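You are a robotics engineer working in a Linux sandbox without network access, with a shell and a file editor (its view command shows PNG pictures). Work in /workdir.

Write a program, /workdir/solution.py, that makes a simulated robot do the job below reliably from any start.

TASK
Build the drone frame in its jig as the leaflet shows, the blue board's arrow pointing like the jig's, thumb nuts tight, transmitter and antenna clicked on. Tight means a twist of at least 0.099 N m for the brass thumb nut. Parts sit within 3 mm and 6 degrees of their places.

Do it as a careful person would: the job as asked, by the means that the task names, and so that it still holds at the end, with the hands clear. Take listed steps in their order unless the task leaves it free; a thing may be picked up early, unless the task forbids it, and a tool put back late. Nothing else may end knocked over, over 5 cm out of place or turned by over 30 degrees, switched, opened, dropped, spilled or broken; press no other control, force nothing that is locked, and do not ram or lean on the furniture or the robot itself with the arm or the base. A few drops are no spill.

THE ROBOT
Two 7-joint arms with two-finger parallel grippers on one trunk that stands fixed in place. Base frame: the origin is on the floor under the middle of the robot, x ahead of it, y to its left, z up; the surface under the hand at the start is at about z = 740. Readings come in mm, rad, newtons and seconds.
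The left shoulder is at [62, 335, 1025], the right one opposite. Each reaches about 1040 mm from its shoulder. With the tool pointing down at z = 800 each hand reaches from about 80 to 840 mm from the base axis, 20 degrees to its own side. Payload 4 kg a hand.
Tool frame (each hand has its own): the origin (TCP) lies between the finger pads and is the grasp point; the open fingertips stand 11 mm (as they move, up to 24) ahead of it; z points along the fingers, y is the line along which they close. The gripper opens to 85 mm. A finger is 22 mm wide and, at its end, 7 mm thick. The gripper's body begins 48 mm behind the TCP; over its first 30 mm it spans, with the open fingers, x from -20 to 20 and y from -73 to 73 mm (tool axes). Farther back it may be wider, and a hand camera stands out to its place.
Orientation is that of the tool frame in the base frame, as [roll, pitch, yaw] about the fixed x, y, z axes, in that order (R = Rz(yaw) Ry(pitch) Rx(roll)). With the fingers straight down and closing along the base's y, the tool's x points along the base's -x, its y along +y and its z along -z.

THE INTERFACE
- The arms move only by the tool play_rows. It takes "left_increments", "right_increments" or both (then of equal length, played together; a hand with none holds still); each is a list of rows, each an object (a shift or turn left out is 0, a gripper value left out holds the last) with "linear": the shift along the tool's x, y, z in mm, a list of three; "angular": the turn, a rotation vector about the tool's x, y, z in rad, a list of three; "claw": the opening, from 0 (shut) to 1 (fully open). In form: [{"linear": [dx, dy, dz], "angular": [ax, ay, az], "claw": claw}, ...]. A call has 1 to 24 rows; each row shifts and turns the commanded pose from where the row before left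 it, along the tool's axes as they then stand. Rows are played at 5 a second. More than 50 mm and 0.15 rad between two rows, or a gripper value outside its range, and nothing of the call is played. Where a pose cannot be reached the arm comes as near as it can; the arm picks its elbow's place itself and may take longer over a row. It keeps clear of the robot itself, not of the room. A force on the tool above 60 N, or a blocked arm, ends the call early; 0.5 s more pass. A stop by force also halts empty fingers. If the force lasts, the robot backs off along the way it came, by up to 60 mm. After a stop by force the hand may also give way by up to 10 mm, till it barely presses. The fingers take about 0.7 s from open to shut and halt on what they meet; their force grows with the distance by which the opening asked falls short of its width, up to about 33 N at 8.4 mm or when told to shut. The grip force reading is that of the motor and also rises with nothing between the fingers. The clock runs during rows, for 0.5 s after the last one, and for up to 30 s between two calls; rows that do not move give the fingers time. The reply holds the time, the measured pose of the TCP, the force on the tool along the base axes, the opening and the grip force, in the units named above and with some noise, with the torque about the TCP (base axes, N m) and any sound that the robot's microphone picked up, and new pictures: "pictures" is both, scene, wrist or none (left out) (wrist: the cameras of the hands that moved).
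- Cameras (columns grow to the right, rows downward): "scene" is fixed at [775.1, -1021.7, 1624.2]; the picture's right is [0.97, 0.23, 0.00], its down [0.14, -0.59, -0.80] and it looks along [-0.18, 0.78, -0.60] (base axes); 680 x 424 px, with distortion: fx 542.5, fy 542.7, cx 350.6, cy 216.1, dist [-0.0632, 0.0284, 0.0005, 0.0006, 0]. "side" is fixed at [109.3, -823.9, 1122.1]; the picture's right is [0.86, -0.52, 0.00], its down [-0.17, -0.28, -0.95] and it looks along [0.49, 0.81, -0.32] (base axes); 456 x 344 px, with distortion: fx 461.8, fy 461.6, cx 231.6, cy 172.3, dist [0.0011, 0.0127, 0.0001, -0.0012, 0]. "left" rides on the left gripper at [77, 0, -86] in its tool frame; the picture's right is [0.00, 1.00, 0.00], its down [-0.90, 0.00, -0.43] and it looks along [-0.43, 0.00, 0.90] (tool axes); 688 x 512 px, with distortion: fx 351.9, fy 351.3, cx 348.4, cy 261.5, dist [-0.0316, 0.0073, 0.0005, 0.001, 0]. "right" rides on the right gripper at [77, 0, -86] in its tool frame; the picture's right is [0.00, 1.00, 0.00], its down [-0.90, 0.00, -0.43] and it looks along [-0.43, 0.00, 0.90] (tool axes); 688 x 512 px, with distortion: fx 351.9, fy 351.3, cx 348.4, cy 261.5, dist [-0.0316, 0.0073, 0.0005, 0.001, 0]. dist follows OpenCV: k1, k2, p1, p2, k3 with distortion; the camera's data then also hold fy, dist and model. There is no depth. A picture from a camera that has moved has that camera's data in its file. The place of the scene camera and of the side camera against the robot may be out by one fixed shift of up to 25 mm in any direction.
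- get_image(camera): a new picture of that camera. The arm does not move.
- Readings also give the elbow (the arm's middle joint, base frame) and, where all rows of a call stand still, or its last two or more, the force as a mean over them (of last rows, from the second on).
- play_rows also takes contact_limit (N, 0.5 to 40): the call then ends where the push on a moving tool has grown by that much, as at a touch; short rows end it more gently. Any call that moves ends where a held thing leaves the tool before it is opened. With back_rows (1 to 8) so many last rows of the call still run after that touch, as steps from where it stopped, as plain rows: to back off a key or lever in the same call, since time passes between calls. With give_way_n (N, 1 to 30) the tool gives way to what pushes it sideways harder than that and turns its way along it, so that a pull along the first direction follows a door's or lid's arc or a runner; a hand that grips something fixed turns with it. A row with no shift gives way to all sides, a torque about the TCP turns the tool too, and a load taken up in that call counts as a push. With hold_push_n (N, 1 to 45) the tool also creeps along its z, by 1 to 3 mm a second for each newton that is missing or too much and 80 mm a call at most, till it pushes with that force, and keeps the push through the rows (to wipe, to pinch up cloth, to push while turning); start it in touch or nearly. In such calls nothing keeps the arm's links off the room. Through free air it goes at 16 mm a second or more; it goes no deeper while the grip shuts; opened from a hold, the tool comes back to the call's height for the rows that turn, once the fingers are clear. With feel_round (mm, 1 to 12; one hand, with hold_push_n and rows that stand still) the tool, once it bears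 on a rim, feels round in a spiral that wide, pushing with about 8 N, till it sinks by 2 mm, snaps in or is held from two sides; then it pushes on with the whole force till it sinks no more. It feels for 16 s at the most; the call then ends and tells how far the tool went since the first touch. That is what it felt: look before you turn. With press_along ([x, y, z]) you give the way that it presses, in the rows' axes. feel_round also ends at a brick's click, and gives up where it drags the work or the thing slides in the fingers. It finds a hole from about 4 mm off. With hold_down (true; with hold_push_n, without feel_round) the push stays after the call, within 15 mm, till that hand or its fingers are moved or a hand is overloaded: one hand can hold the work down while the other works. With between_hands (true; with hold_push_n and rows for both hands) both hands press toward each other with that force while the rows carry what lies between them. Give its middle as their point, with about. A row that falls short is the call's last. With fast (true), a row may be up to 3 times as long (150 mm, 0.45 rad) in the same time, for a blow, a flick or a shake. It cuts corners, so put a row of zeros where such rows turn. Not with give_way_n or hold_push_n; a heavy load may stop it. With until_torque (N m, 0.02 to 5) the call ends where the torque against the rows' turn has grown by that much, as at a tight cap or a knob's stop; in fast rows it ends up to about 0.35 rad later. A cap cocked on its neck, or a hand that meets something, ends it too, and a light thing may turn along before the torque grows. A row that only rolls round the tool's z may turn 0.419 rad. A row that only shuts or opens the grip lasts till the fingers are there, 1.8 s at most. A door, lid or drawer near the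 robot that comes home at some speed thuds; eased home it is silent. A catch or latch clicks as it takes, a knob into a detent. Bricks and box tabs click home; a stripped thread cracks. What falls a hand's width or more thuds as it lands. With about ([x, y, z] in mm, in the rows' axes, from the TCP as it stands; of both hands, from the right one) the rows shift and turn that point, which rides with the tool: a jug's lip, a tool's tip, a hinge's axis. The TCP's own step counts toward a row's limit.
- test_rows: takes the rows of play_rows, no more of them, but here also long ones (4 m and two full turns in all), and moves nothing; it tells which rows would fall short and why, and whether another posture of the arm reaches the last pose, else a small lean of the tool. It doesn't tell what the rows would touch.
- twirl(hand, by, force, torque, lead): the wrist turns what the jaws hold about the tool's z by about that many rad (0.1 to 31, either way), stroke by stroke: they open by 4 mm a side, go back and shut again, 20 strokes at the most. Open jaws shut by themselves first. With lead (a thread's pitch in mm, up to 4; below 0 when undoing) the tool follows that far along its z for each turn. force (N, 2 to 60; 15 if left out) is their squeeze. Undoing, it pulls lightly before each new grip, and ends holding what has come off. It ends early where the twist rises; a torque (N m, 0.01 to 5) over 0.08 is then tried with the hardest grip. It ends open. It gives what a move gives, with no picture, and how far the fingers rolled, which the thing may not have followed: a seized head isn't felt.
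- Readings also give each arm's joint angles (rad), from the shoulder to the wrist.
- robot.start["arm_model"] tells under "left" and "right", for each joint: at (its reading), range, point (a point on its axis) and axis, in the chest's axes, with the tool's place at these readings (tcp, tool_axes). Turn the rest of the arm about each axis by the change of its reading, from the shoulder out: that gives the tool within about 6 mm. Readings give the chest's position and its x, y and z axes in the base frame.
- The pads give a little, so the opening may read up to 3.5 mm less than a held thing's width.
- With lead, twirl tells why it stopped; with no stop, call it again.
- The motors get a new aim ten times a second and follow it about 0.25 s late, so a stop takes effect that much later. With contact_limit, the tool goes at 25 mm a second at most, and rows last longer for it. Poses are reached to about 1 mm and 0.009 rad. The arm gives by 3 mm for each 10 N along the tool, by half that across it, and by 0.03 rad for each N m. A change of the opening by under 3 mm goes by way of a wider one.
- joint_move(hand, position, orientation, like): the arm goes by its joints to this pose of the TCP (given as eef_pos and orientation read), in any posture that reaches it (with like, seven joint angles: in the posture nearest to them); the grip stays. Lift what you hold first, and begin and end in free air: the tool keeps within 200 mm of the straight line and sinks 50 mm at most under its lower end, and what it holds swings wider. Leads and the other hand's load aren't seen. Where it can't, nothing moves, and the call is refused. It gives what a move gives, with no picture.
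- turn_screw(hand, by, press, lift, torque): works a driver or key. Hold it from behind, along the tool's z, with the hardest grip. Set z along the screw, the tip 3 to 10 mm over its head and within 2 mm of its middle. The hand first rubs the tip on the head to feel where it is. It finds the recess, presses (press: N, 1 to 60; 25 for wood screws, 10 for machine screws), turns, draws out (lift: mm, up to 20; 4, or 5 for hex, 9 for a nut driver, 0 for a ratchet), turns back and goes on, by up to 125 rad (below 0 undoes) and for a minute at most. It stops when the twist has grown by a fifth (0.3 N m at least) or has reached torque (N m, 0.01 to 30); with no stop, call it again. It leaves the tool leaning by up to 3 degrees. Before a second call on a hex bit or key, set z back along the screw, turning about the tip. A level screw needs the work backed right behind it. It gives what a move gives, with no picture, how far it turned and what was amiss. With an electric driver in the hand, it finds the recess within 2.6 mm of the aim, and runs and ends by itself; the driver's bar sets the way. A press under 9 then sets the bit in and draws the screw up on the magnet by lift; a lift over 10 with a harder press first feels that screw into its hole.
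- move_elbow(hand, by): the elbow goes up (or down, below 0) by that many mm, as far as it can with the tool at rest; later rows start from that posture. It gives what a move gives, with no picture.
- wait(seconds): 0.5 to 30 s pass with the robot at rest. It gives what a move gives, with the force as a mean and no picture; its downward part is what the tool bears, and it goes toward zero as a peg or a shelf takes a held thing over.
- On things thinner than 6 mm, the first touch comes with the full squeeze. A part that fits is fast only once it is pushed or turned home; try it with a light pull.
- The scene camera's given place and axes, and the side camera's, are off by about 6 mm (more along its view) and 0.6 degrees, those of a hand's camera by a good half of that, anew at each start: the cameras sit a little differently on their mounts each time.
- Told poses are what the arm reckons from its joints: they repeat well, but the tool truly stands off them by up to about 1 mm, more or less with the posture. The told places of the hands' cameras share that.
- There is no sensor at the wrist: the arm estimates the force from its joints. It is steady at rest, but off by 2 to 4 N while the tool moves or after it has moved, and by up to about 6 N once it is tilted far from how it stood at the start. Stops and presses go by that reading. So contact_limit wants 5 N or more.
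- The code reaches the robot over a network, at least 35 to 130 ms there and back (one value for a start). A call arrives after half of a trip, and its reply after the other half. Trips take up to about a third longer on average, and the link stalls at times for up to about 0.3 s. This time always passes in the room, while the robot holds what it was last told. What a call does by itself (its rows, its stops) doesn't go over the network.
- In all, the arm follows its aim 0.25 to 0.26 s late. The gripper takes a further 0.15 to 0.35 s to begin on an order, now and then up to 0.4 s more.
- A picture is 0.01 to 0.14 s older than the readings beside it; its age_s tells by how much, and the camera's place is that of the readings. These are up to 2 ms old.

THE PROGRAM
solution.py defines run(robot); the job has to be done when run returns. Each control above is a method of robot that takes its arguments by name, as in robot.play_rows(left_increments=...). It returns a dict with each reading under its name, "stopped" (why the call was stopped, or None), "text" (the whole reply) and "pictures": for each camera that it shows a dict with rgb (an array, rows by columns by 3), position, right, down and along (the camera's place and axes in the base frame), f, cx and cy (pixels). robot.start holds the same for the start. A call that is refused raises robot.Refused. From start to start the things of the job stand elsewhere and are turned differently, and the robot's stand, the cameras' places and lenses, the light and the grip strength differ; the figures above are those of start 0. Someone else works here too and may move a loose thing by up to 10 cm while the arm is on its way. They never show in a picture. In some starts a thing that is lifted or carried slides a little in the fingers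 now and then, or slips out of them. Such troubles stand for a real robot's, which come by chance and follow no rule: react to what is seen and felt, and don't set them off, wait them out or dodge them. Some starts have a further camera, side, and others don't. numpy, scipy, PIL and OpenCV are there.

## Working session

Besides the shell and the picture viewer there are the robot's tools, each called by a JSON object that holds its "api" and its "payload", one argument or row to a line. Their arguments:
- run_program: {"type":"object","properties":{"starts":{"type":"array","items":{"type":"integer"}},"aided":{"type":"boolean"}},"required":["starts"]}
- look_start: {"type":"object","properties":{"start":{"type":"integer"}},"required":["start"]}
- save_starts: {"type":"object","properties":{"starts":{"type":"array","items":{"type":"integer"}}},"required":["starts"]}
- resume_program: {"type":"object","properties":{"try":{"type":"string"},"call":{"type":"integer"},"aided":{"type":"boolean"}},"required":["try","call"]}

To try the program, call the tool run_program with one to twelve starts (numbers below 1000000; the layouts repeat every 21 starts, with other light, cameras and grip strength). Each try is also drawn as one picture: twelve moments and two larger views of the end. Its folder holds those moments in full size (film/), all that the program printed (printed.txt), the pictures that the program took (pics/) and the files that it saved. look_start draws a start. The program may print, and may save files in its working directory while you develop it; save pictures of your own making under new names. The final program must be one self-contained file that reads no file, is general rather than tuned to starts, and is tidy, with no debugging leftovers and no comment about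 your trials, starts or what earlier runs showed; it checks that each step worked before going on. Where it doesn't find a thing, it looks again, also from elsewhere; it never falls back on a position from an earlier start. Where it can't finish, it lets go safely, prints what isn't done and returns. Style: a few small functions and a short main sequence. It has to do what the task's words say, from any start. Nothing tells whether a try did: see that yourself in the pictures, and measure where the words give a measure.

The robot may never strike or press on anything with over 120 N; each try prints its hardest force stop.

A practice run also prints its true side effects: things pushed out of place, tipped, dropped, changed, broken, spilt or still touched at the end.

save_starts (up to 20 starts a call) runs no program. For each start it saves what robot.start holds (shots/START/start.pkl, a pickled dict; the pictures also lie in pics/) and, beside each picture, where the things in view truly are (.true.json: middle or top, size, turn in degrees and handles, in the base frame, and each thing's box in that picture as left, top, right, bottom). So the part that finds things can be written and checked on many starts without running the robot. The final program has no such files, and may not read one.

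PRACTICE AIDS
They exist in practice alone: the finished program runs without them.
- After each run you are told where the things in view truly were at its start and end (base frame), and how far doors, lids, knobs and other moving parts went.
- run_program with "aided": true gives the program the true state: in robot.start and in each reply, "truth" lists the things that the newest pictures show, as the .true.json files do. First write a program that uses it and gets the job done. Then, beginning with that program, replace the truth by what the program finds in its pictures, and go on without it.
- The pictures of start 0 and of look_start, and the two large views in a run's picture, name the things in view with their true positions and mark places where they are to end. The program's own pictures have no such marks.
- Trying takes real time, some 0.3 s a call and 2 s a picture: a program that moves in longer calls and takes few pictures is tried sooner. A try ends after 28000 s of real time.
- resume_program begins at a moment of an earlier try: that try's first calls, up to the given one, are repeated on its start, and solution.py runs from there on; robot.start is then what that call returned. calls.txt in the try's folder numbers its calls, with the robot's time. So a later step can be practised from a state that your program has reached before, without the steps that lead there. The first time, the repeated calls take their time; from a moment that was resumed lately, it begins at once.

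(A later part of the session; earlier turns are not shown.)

```bash
cd /workdir && wc -l src/*.py && ls
```

```text
  243 src/a_geometry.py
   88 src/b_parts.py
  187 src/c_vision.py
  205 src/d_finding.py
  191 src/e_hand.py
  163 src/f_bench.py
  161 src/g_planning.py
  252 src/h_handling.py
 1490 total
at
build.py
cam0.py
crop.py
dev.py
dims.py
dims0.pkl
dims1.pkl
dims2.pkl
dims2.py
dims3.py
dims4.py
e1.py
ed.py
ex
griprect.py
lg
lib0.py
mont.py
off.py
p_click.py
p_resume.py
p_sep.py
p_sep_023.py
p_sep_026.py
p_sep_028.py
p_stress.py
p_survey.py
pfit.py
pics
pv
rect.py
rs
runs
sheet.py
shots
sol.py
solution.py
src
src_016
src_017
src_018
start0
t_absent.py
t_again.py
t_bias.py
t_cal.py
t_cal2.py
t_det.py
t_held.py
t_jig.py
t_maze.py
t_nut.py
t_ov.py
t_ov2.py
t_pins.py
t_plan.py
t_right.py
t_top.py
t_visc.py
t_x.py
t_z.py
truth.py
view
```

```bash
cd /workdir && cat src/a_geometry.py src/b_parts.py src/e_hand.py
```

```text
"""Builds the drone frame in its jig, step by step as the leaflet shows.

Every part has a small solid model. Parts are found by their colours in the hand cameras' pictures and
located by fitting the model's edges. Poses are 4 x 4 matrices; lengths are in mm, angles in rad.
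"""
import re
from collections import Counter, namedtuple
from contextlib import suppress
from functools import cache, cached_property
from itertools import product

import cv2
import numpy as np
from scipy.linalg import block_diag
from scipy.spatial.transform import Rotation

X, Y, Z = np.eye(3)
RANDOM = np.random.default_rng(0)


class Failed(Exception):
    """A step did not work, but may be tried again."""


class Lost(Exception):
    """The job cannot be finished."""


# ---------------------------------------------------------------- poses

def pose(position=(0, 0, 0), rotvec=(0, 0, 0)):
    out = np.eye(4)
    out[:3, :3] = cv2.Rodrigues(np.array(rotvec, float))[0]
    out[:3, 3] = position
    return out


def turn(rotvec):
    return pose(rotvec=rotvec)


def inverse(frame):
    out = np.eye(4)
    out[:3, :3] = frame[:3, :3].T
    out[:3, 3] = -frame[:3, 3] @ frame[:3, :3]
    return out


def apply(frame, points):
    return np.asarray(points, float) @ frame[:3, :3].T + frame[:3, 3]


def nudged(frame, step):
    """The frame shifted by step[:3] and turned by step[3:] about its own origin."""
    out = turn(step[3:]) @ frame
    out[:3, 3] = frame[:3, 3] + step[:3]
    return out


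def difference(goal, frame):
    """The step that nudges frame onto goal."""
    spin = Rotation.from_matrix(goal[:3, :3] @ frame[:3, :3].T).as_rotvec()
    return np.r_[goal[:3, 3] - frame[:3, 3], spin]


def norm(vectors):
    return np.sqrt(np.square(vectors).sum(-1))


def unit(vectors):
    return vectors / (norm(vectors)[..., None] + 1e-9)


def wrapped(angle):
    return (angle + np.pi) % (2 * np.pi) - np.pi


def angle(a, b):
    return np.arccos(np.clip((a * b).sum(-1), -1, 1))


def swing(start, end):
    """The shortest turn from one direction to another."""
    return unit(np.cross(start, end)) * angle(start, end)


def tilt(frames):
    return angle(frames[..., :3, 2], Z)


# ---------------------------------------------------------------- solid models

def block(paint, x, y, half_x, half_y, low, high, corner=0.0):
    return paint, (x, y, half_x, half_y, corner, low, high)


def rod(paint, x, y, radius, low, high):
    return block(paint, x, y, radius, radius, low, high, radius)


def mirrored(solid, signs=((1, 1), (1, -1))):
    paint, (x, y, *rest) = solid
    return [(paint, (a * x, b * y, *rest)) for a, b in signs]


CORNERS = np.array([(1, 1), (-1, 1), (-1, -1), (1, -1)])


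def fourfold(solid):
    return mirrored(solid, CORNERS)


def arrow(paint, y, z, tail, neck, tip, shaft, head):
    side = [(tail, shaft), (neck, shaft), (neck, head)]
    outline = [(x, -w) for x, w in side] + [(tip, 0)] + side[::-1]
    return paint, np.array([(x, y + w, z) for x, w in outline], float)


def spread(length, step, least=0):
    """Evenly spaced fractions of a length."""
    count = max(least, int(length / step + 0.63))
    return (np.arange(count) + 0.5) / max(count, 1)


def outline(solid, step):
    """Points round a solid's ground plan, and their outward normals."""
    x, y, half_x, half_y, corner = solid[:5]
    hubs = (x, y) + CORNERS * (half_x - corner, half_y - corner)
    points, normals = [], []
    for k in range(4):
        arc = (k + spread(corner * np.pi / 2, step, 3 * (corner > 1))) * np.pi / 2
        along = spread(norm(hubs[k] - hubs[k - 1]), step)[:, None]
        angles = np.r_[np.full(len(along), k * np.pi / 2), arc]
        normals.append(np.c_[np.cos(angles), np.sin(angles)])
        centres = np.r_[hubs[k - 1] + along * (hubs[k] - hubs[k - 1]), np.tile(hubs[k], (len(arc), 1))]
        points.append(centres + corner * normals[-1])
    return np.vstack(points), np.vstack(normals)


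def plan_distance(solids, x, y):
    """Signed distance from the solids' ground plans."""
    dx = np.abs(x - solids[:, 0]) - solids[:, 2] + solids[:, 4]
    dy = np.abs(y - solids[:, 1]) - solids[:, 3] + solids[:, 4]
    return np.hypot(np.maximum(dx, 0), np.maximum(dy, 0)) + np.minimum(np.maximum(dx, dy), 0) - solids[:, 4]


def distance(solids, points):
    """Signed distance of each point from the nearest solid."""
    flat = plan_distance(solids, points[:, :1], points[:, 1:2])
    up = np.maximum(solids[:, 5] - points[:, 2:], points[:, 2:] - solids[:, 6])
    return (np.hypot(np.maximum(flat, 0), np.maximum(up, 0)) + np.minimum(np.maximum(flat, up), 0)).min(1)


def hidden(solids, points, eye):
    """Tells for each point whether a solid lies between it and the eye."""
    rays = eye - points + 1e-9
    low = np.c_[solids[:, :2] - solids[:, 2:4], solids[:, 5]]
    high = np.c_[solids[:, :2] + solids[:, 2:4], solids[:, 6]]
    enter, leave = 0.0, 1.0
    for k in range(3):
        a, b = ((side[:, k] - points[:, k, None]) / rays[:, k, None] for side in (low, high))
        enter, leave = np.maximum(enter, np.minimum(a, b)), np.minimum(leave, np.maximum(a, b))
    i, j = np.nonzero(enter < leave)
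    start, ray = points[i, :2], rays[i, :2]
    nearest = ((solids[j, :2] - start) * ray).sum(1) / (ray * ray).sum(1)
    out = np.zeros(len(points), bool)
    for t in (np.clip(nearest, enter[i, j], leave[i, j]), (enter[i, j] + leave[i, j]) / 2):
        out[i[plan_distance(solids[j], *(start + t[:, None] * ray).T) < 0]] = True
    return out


class Shape:
    """A rigid thing made of upright rounded blocks, with holes and printed arrows. Only a share of its rims may be sharp."""

    def __init__(self, pieces, arrows=(), step=2.0, sharp=1.0):
        self.pieces, self.arrows, self.sharp = pieces, arrows, sharp
        self.solids = np.array([solid for paint, solid in pieces if paint != "hole"], float)
        rims = [self.rim(paint, solid, top, step) for paint, solid in pieces if paint for top in (1, 0)]
        self.rims = np.vstack([np.zeros((0, 10))] + rims + [self.printed(corners, step) for _, corners in arrows])
        self.flanks = np.array([(*(s[:2] + signs * (s[2:4] - s[4])), s[5] + f * (s[6] - s[5]), s[4], *signs)
                                for s in (np.array(solid) for paint, solid in pieces if paint not in (None, "hole"))
                                for signs in CORNERS for f in spread(s[6] - s[5], step, 1)] * 2)
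        self.skin = np.vstack([np.c_[ring, np.full(len(ring), z)] for s in self.solids
                               for ring in [outline(s, 5)[0]]
                               for z in np.linspace(s[5], s[6], 2 + int((s[6] - s[5]) / 5))])
        self.middle = (self.skin.min(0) + self.skin.max(0)) / 2
        self.radius = norm(self.skin - self.middle).max()
        self.flip = pose(2 * self.middle * Z, X * np.pi)

    @cached_property
    def patches(self):
        """Some points on each paint, and some on the upper edges."""
        found = {"edge": [self.rims[self.rims[:, 8] > 0, :3] + 0.15 * self.rims[self.rims[:, 8] > 0, 6:9]]}
        holes = np.array([solid for paint, solid in self.pieces if paint == "hole"]).reshape(-1, 7)
        for paint, solid in self.pieces:
            ring, normals = outline(solid, 2)
            plan = solid[:2] + RANDOM.uniform(-1, 1, (int(solid[2] * solid[3]), 2)) * solid[2:4]
            plan = plan[plan_distance(np.array([solid]), *plan.T) < -0.5]
            points = np.vstack([np.c_[plan, np.full(len(plan), solid[6] + 0.15)]]
                               + [np.c_[ring + 0.1 * normals, np.full(len(ring), z)]
                                  for z in np.arange(solid[5] + 1.5, solid[6] - 1, 3)])
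            points = points[(distance(self.solids, points) > 0) & (distance(self.solids, points + 4 * Z) > 0)
                            & (plan_distance(holes, points[:, :1], points[:, 1:2]) > 0.5).all(1)]
            for ink, corners in self.arrows:
                inked = np.array([cv2.pointPolygonTest(np.float32(corners[:, :2]), p[:2], False) > 0 for p in points])
                found.setdefault(ink, []).append(points[inked > 0])
                points = points[inked == 0]
            if paint not in (None, "hole"):
                found.setdefault(paint, []).append(points)
        if len(holes) and self.radius < 25:
            found["hole"] = [holes[:, [0, 1, 6]] + (*corner * 0.4, 0.15) for corner in CORNERS]
        return {paint: RANDOM.permutation(np.vstack(points))[:70 if paint == "edge" else 35]
                for paint, points in found.items()}

    def rim(self, paint, solid, top, step):
        """Rows of point, tangent, way out of the material and weight along an upper or lower edge."""
        ring, normals = outline(solid, step)
        ones, up = np.ones(len(ring)), 2 * top - 1
        points = np.c_[ring, solid[5 + top] * ones]
        out = np.c_[-normals if paint == "hole" else normals, up * ones]
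        weight = (2 if paint == "hole" else 1) * (1 if solid[5 + top] else 0.3)
        rows = np.c_[points, -normals[:, 1], normals[:, 0], 0 * ones, out, weight * ones]
        if paint == "hole":
            return rows
        rows[distance(self.solids, points + out * 0.1) < 0, 8] *= -1
        return rows[distance(self.solids, points + out * (0.1, 0.1, -0.1)) > 0]

    @staticmethod
    def printed(corners, step):
        return np.array([(*(a + f * (b - a)), *unit(b - a), *Z, 1) for a, b in zip(corners, np.roll(corners, 1, 0))
                         for f in spread(norm(b - a), step * 0.7)])

    def edges(self, eye):
        """The rims, and the upright outlines as they are seen from eye; those not there have no weight."""
        hubs, radius, signs = self.flanks[:, :3], self.flanks[:, 3], self.flanks[:, 4:]
        to_eye = eye[:2] - hubs[:, :2]
        side = np.repeat((1, -1), len(hubs) // 2)
        bearing = np.arctan2(to_eye[:, 1], to_eye[:, 0]) + side * np.arccos(np.minimum(radius / norm(to_eye), 1))
        out = np.c_[np.cos(bearing), np.sin(bearing), 0 * bearing]
        steep = np.minimum(1.4 * norm(to_eye) / norm(eye - hubs), 1)
        weight = (out[:, :2] * signs >= 0).all(1) * (norm(to_eye) > radius + 5) * steep
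        flanks = np.c_[hubs + radius[:, None] * out, np.tile(Z, (len(hubs), 1)), out, weight]
        return np.vstack([self.rims, flanks])


# ---------------------------------------------------------------- the kit

TABLE = 740.0
BED = 24.0
STUD = np.array([42.0, 21.0])
PIN = 15.25
ENDS = ((1, 1), (-1, 1))


def motor_arm(paint):
    return Shape([block("grey", 34, 0, 54, 6.29, 0, 5, 2), rod("hole", 0, 0, 2.1, 0, 5), rod("hole", -15, 0, 1.7, 0, 5),
                  rod("metal", 88.1, 0, 14.9, 0, 5), rod(paint, 88.1, 0, 13.85, 8.2, 20.7),
                  rod("orange", 88.1, 0, 11.8, 20.7, 20.8), rod("metal", 88.1, 0, 2.5, 20.8, 34),
                  block("black", 47, 0, 27, 2.95, 5, 5.9),
                  block("black", 28.05, 0, 4.1, 6.43, 0, 5.9), block("black", 58.1, 0, 4.1, 6.43, 0, 5.9)])


SHAPES = {
    "jig": Shape([block("white", 0, 0, 124.77, 112.28, 0, 9.2, 10.5), block("grey", 0, 0, 68, 17.82, 9.2, 23.8),
                  *mirrored(block("grey", 76.2, 0, 9.1, 33.2, 9.2, 23.8), ENDS),
                  *mirrored(block("grey", 83.2, 0, 2.77, 33.9, 9.2, 28.2), ENDS),
                  *mirrored(block("grey", 86.05, 0, 0.15, 34.13, 9.2, 29.9), ENDS),
                  *fourfold(block("grey", 76.2, 31.7, 9.1, 2.2, 9.2, 28.2)),
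                  *fourfold(block("grey", 76.55, 33.98, 9.45, 0.15, 9.2, 29.9)),
                  *fourfold(rod("grey", 98.57, 88.41, 10.8, 9.2, 26.8))],
                 [arrow("orange", -85, 9.2, -29.9, 3.1, 29.8, 7.1, 20.2),
                  arrow("orange", 0, 9.2, 91.1, 107.6, 120.8, 3.5, 10.2)], step=3),
    "finger pads": Shape([*mirrored(block("black", -0.8, 46.75, 9.8, 4.15, -24, 10.65)),
                          *mirrored(block(None, 0, 58, 7.5, 8, -30, 5)), *mirrored(block(None, 0, 56, 14, 15, -60, -22))],
                         step=1),
    "leaflet": Shape([block(None, 0, 150, 211, 150, -9, 0), block(None, 0, 150, 175, 150, -120, 0),
                      block("red", -164, 137, 9, 7, 0, 0.1), block("brass", -133, 84, 7, 7, 0, 0.1),
                      block("teal", 21, 61, 8, 5, 0, 0.1), block("teal", 143, 46, 8, 5, 0, 0.1)]),
    "bottom plate": Shape([block("black", 0, 0, 80.1, 29, 0, 3, 6), *fourfold(rod("metal", *STUD, 2, 3, 49.6)),
                           *fourfold(rod("metal", 32.36, 9.51, 1.35, 3, 6.8))]),
    "orange arm": motor_arm("orange metal"),
    "silver arm": motor_arm("metal"),
    "middle plate": Shape([block("grey", 0, 0, 79.1, 28.1, 0, 2, 5.4), *fourfold(rod("hole", *STUD, 2.1, 0, 2)),
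                           *fourfold(rod("brass", PIN, PIN, 1.95, 2, 21.2)),
                           *mirrored(rod("faint", -66, 10, 1.44, 2, 8.1))]),
    "transmitter": Shape([block("metal", 0, 0, 13.1, 14.1, 0, 10, 2.45), rod("brass", -5, 0, 2.5, 10, 15.5),
                          *mirrored(rod("hole", 0, 10, 1.7, 0, 10))], step=1.5),
    "red board": Shape([block("red", 0, 0, 20.6, 20.6, 0, 6.5, 4.35), *fourfold(rod("hole", PIN, PIN, 2.05, 0, 6.5))]),
    "blue board": Shape([block("blue", 0, 0, 19.46, 19.46, 3.1, 5, 3), block("metal", -16, 0, 3.54, 4.27, 5, 7),
                         *fourfold(rod("white", PIN, PIN, 3.8, 0, 7.5)), *fourfold(rod("hole", PIN, PIN, 2.2, 0, 7.5)),
                         *mirrored(block("white", 0, 16.5, 9, 3, 3.1, 7.7))],
                        [arrow("white", 0, 5.1, -6.24, 5.87, 16.08, 2.77, 7.74)]),
    "spacer": Shape([rod("purple", 0, 0, 5.45, 0, 30), rod("hole", 0, 0, 2.17, 0, 30)], step=1.2),
    "camera": Shape([*mirrored(rod("orange", 0, 21, 8.4, 0, 18)), *mirrored(rod("hole", 0, 21, 5.93, 0, 18)),
                     *mirrored(block("orange", 15, 13.55, 8.86, 2.83, 0, 18)), block("black", 13, 0, 8.9, 10.75, 0.5, 19),
                     block(None, 27.5, 0, 5, 6.5, 3.5, 16.5)], step=1.5),
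    "top plate": Shape([block("grey", 0, 0, 52.1, 28.1, 0, 2, 5.4), block("teal", 0, 0, 25.85, 17.93, 2, 3.7, 0.5),
                        *fourfold(rod("hole", *STUD, 2.1, 0, 2))]),
    "nut": Shape([rod("brass", 0, 0, 7.75, 3.3, 10.5), rod("brass", 0, 0, 5.7, 0, 3.3), rod("hole", 0, 0, 2.2, 0, 10.5)],
                 step=1.2),
    "antenna": Shape([rod("brass", 0, 0, 5.9, 0, 12.8), rod("black", 0, 0, 1.86, 12.8, 44),
                      rod("red", 0, 0, 7.9, 44, 56.3)], step=1.5, sharp=0.7),
}
# How many ways round a part fits its seat.
WAYS = {"bottom plate": 2, "top plate": 2, "red board": 4, "spacer": 16, "nut": 16, "antenna": 16}
ARMS = ("orange arm", "silver arm")
CLICKING = ("transmitter", "antenna")
FASTENED = (*CLICKING, "nut")


def ways_round(kind, seat):
    return [seat @ turn(Z * yaw) for yaw in np.linspace(0, 2 * np.pi, WAYS.get(kind, 1), endpoint=False)]


def fingertip(gap):
    """How far the fingertips stand ahead of the TCP."""
    return np.sqrt(57.5 ** 2 - (gap / 2 - 5.7) ** 2) - 32.9


@cache
def gripper(gap, whole=True):
    """The hand in the tool frame, or just as much of it as its own camera sees."""
    tip, inner = fingertip(gap), gap / 2
    pieces = [piece for half_x, near, far, low, high in (
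        (11, inner, inner + 7.3, tip - 37.5, tip), (7.5, inner + 7, inner + 13, tip - 22, tip - 6.5),
        (8, inner + 7, inner + 17, tip - 38, tip - 22),
        (14, inner + 1, inner + 23, tip - 44, tip - 37), (15, inner + 3, inner + 32, tip - 56, tip - 44),
        (20, inner + 4, min(inner + 42, 73), -60, tip - 52), (20, 0, 60, -100, -48))
        for piece in mirrored(block(None, 0, (near + far) / 2, half_x, (far - near) / 2, low, high))]
    body = [rod(None, 0, 0, 45, -260, -100), block(None, 68, 0, 31, 22, -165, -82), block(None, -43, 0, 12, 20, -120, -82)]
    return Shape(pieces + body * whole)


# ---------------------------------------------------------------- moving

DOWN = turn(X * np.pi)
CRUISE = TABLE + 130
UPPER_ARM, FOREARM, WRIST, REACH = 420.8, 314.4, 309.5, 724.0
POSTURE = [0, 0.5, 0, 1.5, 0, 1.1, 0]


def upright(position, yaw, lean=(0, 0, 0)):
    """A tool pose with the fingers down and the camera on the side that yaw points to, then leaned."""
    return pose(position, lean) @ turn(Z * yaw) @ DOWN


def attitude(tool):
    """The position, yaw and lean that make this tool pose."""
    lean = swing(-Z, tool[:3, 2])
    level = turn(-lean) @ tool
    return np.r_[tool[:3, 3], np.arctan2(level[1, 0], level[0, 0]), lean]


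def raised(frame, by):
    return pose(Z * by) @ frame


class Hand:
    """One arm. Its aim is the pose it was last told, tool the pose it reads, hold the held part's pose in the tool."""

    def __init__(self, robot, side):
        self.robot, self.side, self.heard = robot, side, ""
        self.held = self.hold = self.source = None
        self.note(robot.start)
        model = robot.start["arm_model"][side]
        self.shoulder = np.add(robot.start["chest position"], model["point"][1])
        self.sense = np.sign(model["axis"][6][2])
        self.aim, self.claw, self.fence, self.stuck = self.tool, 1.0, 720.0, False
        self.mount = inverse(self.tool) @ camera_pose(robot.start["pictures"][side])
        self.mounting = Guess(pose(), 1e-4, 1e-6)
        self.rest = upright((500, 1.5 * self.shoulder[1], TABLE + 200), 0)

    def note(self, reply):
        position, angles, self.gap, self.force, self.joints = (np.array(reply[f"{self.side}_{name}"])[()] for name in (
            "eef_pos", "orientation", "finger_gap", "wrist_force", "joint angles"))
        self.tool = pose(position, Rotation.from_euler("xyz", angles).as_rotvec())
        self.reply, self.heard = reply, self.heard + str(reply.get("heard", ""))
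        if self.held:
            self.held.pose = self.tool @ self.hold

    def order(self, control, **arguments):
        try:
            self.note(getattr(self.robot, control)(**arguments))
        except self.robot.Refused as refusal:
            self.aim = self.tool
            raise Failed(f"{control} was refused: {refusal}") from None

    def call(self, control, **arguments):
        self.order(control, hand=self.side, **arguments)
        trace("play", self, control, arguments)
        self.aim, self.claw = self.tool, min(self.gap / 85, 1.0) if control == "twirl" else self.claw

    def play(self, poses, **options):
        """Goes through the poses, one a row. Tells whether nothing stopped it."""
        for first in range(0, len(poses), 24):
            rows = []
            for goal in poses[first:first + 24]:
                step, self.aim = difference(inverse(self.aim) @ goal, pose()), goal
                rows.append({"linear": step[:3].round(4).tolist(), "angular": step[3:].round(6).tolist(),
                             "claw": self.claw})
            self.order("play_rows", **{f"{self.side}_increments": rows}, **options)
            trace("play", self, len(rows), options)
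            if self.held and (self.gap < 85 * self.claw + 0.8 or "left the tool" in str(self.reply["stopped"])):
                part, self.held, self.aim = self.held, None, self.tool
                raise Failed(f"the {part.kind} slipped out of the fingers")
            if self.reply["stopped"] or norm(difference(self.aim, self.tool) * (1, 1, 1, 200, 200, 200)) > 15:
                self.aim, self.stuck = self.tool, not self.reply["stopped"] and not options
                return False
        return True

    def line(self, goal, stride=45.0):
        step = difference(goal, self.aim)
        count = int(max(norm(step[:3]) / stride, norm(step[3:]) / 0.14)) + 1
        return [nudged(self.aim, step * (k + 1) / count) for k in range(count)]

    def move(self, goal, within=None):
        """Goes straight to the goal through free air; if asked, corrects until it is that near."""
        for _ in range(8 if within else 1):
            if not self.play(self.line(goal)):
                raise Failed(f"the {self.side} arm was stopped")
            self.aim = nudged(self.aim, difference(self.tool, self.aim) * np.repeat((0.55, 0.2), 3))
            if norm(difference(goal, self.tool)[:2]) < (within or 0):
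                break

    def lower(self, by, limit=6, stride=2.0):
        """Goes down by so much, or until it touches. Tells how far it fell short."""
        goal, bottom = raised(self.aim, -by), self.tool[2, 3] - by
        self.play(self.line(goal, max(stride, abs(by) / 22)) + [goal], contact_limit=limit)
        return self.tool[2, 3] - bottom

    def feel_in(self, push, width):
        """Rubs the held part round on what it rests on, until it sinks."""
        self.play([self.aim] * 2, hold_push_n=push, feel_round=width, press_along=(-self.aim[2, :3]).tolist())
        self.aim = self.tool

    def azimuth(self, point):
        return np.arctan2(point[1] - self.shoulder[1], point[0] - self.shoulder[0])

    def wrist(self, tools):
        return tools[..., :3, 3] - WRIST * tools[..., :3, 2] - self.shoulder

    def strain(self, tools):
        """How awkward these tool poses are for the arm with its elbow up; 99 or more where it cannot take them."""
        wrist, (x, y, z) = self.wrist(tools), np.moveaxis(tools[..., :3, :3], -1, 0)
        reach, side = norm(wrist), unit(np.cross(Z, wrist))
        along = np.clip((reach ** 2 + FOREARM ** 2 - UPPER_ARM ** 2) / (2 * reach * FOREARM), -1, 1)[..., None]
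        forearm = along * unit(wrist) + np.sqrt(1 - along ** 2) * np.cross(side, unit(wrist))
        hinge = unit(np.cross(forearm, z))
        lean, twist, flex = angle(-Z, z), angle(side, hinge), angle(forearm, z)
        roll = np.maximum(angle(hinge, -y), np.abs(np.arctan2((x * side).sum(-1), -(y * side).sum(-1))))
        cramped = np.maximum(380 - norm(wrist[..., :2]), 0) / 100 + np.maximum(0.5 - flex, 0) / 0.3
        return (1.3 * lean ** 2 + twist ** 2 / 2 + (roll / 2.8) ** 4 + (1 + lean) * cramped ** 2
                + 99 * ((reach > REACH) | (reach < 245) | (lean > 1.1) | (roll > 2.7) | (twist > 1.7) | (flex > 1.95)))

    def drawn_in(self, tool):
        """The pose, pulled toward the shoulder if it is out of reach."""
        wrist = self.wrist(tool)
        return pose(-unit(wrist * (1, 1, 0)) * max(norm(wrist) - REACH - 4, 0)) @ tool

    def travel(self, goal):
        """Goes up, over and down to the goal, this side of the fence, turning the way that the wrist can."""
        self.straighten()
        start, end = attitude(self.aim), attitude(goal)
        roll = self.sense * self.joints[6] - self.azimuth(end) + self.azimuth(start)
        end[3] = start[3] + wrapped(roll + end[3] - start[3]) - roll
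        stops = np.array([start] * 3 + [end] * 3)
        stops[1:5, 2] = max(start[2], end[2])
        if norm(end[:2] - start[:2]) > 12 or norm(end[3:] - start[3:]) > 0.12:
            hang = self.tool[2, 3] - self.held.skin[:, 2].min() if self.held else 0
            stops[1:5, 2] = max(stops[1, 2], CRUISE, CRUISE + hang - 38)
            stops[2:4, 0] = np.minimum(stops[2:4, 0], self.fence)
        poses = []
        for a, b in zip(stops, stops[1:]):
            spin = abs(b[3] - a[3]) + norm(b[4:] - a[4:])
            count = int(np.ceil(max(norm(b[:3] - a[:3]) / (28 if self.held else 45), spin / 0.145)))
            poses += [self.drawn_in(upright(p[:3], p[3], p[4:])) for p in np.linspace(a, b, count + 1)[1:]]
        if not self.play(poses):
            raise Failed(f"the {self.side} arm does not get there")
        self.aim = nudged(self.aim, difference(self.tool, self.aim) * np.repeat((0.7, 0.4), 3))

    def straighten(self):
        """Lifts an elbow that has drifted; an arm that is wound up or at its limits takes its resting posture."""
        if abs(self.joints[2]) > 0.75:
            with suppress(Failed):
                self.call("move_elbow", by=150)
        if self.stuck or not self.held and (np.abs(self.joints[:5:2]).max() > 2.1 or self.joints[5] < 0):
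            clear = pose((min(self.fence - self.aim[0, 3], 0), 0, max(CRUISE + 100 - self.aim[2, 3], 0))) @ self.aim
            self.play(self.line(raised(self.aim, 40)))
            self.play(self.line(self.drawn_in(clear)))
            self.stuck = False
            self.call("joint_move", position=(self.rest[:3, 3] + 40 * Z).tolist(), orientation=[np.pi, 0, 0], like=POSTURE)

    def retreat(self):
        """Loosens the fingers and rises."""
        if self.claw * 85 < self.gap - 1 or self.gap < 4:
            self.open(self.gap + 9)
        if self.aim[2, 3] < CRUISE - 1:
            self.play(self.line(self.drawn_in(raised(self.aim, CRUISE - self.aim[2, 3]))))

    def park(self):
        if norm(difference(self.rest, self.tool)) > 30:
            self.travel(self.rest)

    def open(self, gap, wait=True):
        self.claw, self.held = float(np.clip(gap / 85, 0, 1)), None
        self.play([self.aim] * 2 * wait)

    def look(self):
        self.play([self.aim])
        picture = self.robot.get_image(camera=self.side)["pictures"][self.side]
        trace("picture", self, picture)
        return View(self, picture)

    def look_at(self, point, away, yaw=0.0):
        """Takes a picture of a point from that far, leaning outward as much as the reach demands."""
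        for lean in np.arange(0, 1, 0.1):
            tool = upright((0, 0, 0), yaw, lean * unit(np.cross(point - self.shoulder, Z)))
            tool = pose(point - apply(tool, self.mount[:3, 3] + away * unit(Z - 0.2 * X))) @ tool
            if norm(self.wrist(tool)) < REACH - 30 and tool[0, 3] < self.fence + 0.5 * (tool[2, 3] - CRUISE - 40):
                break
        self.travel(raised(tool, max(CRUISE - tool[2, 3], 0)))
        return self.look()
```

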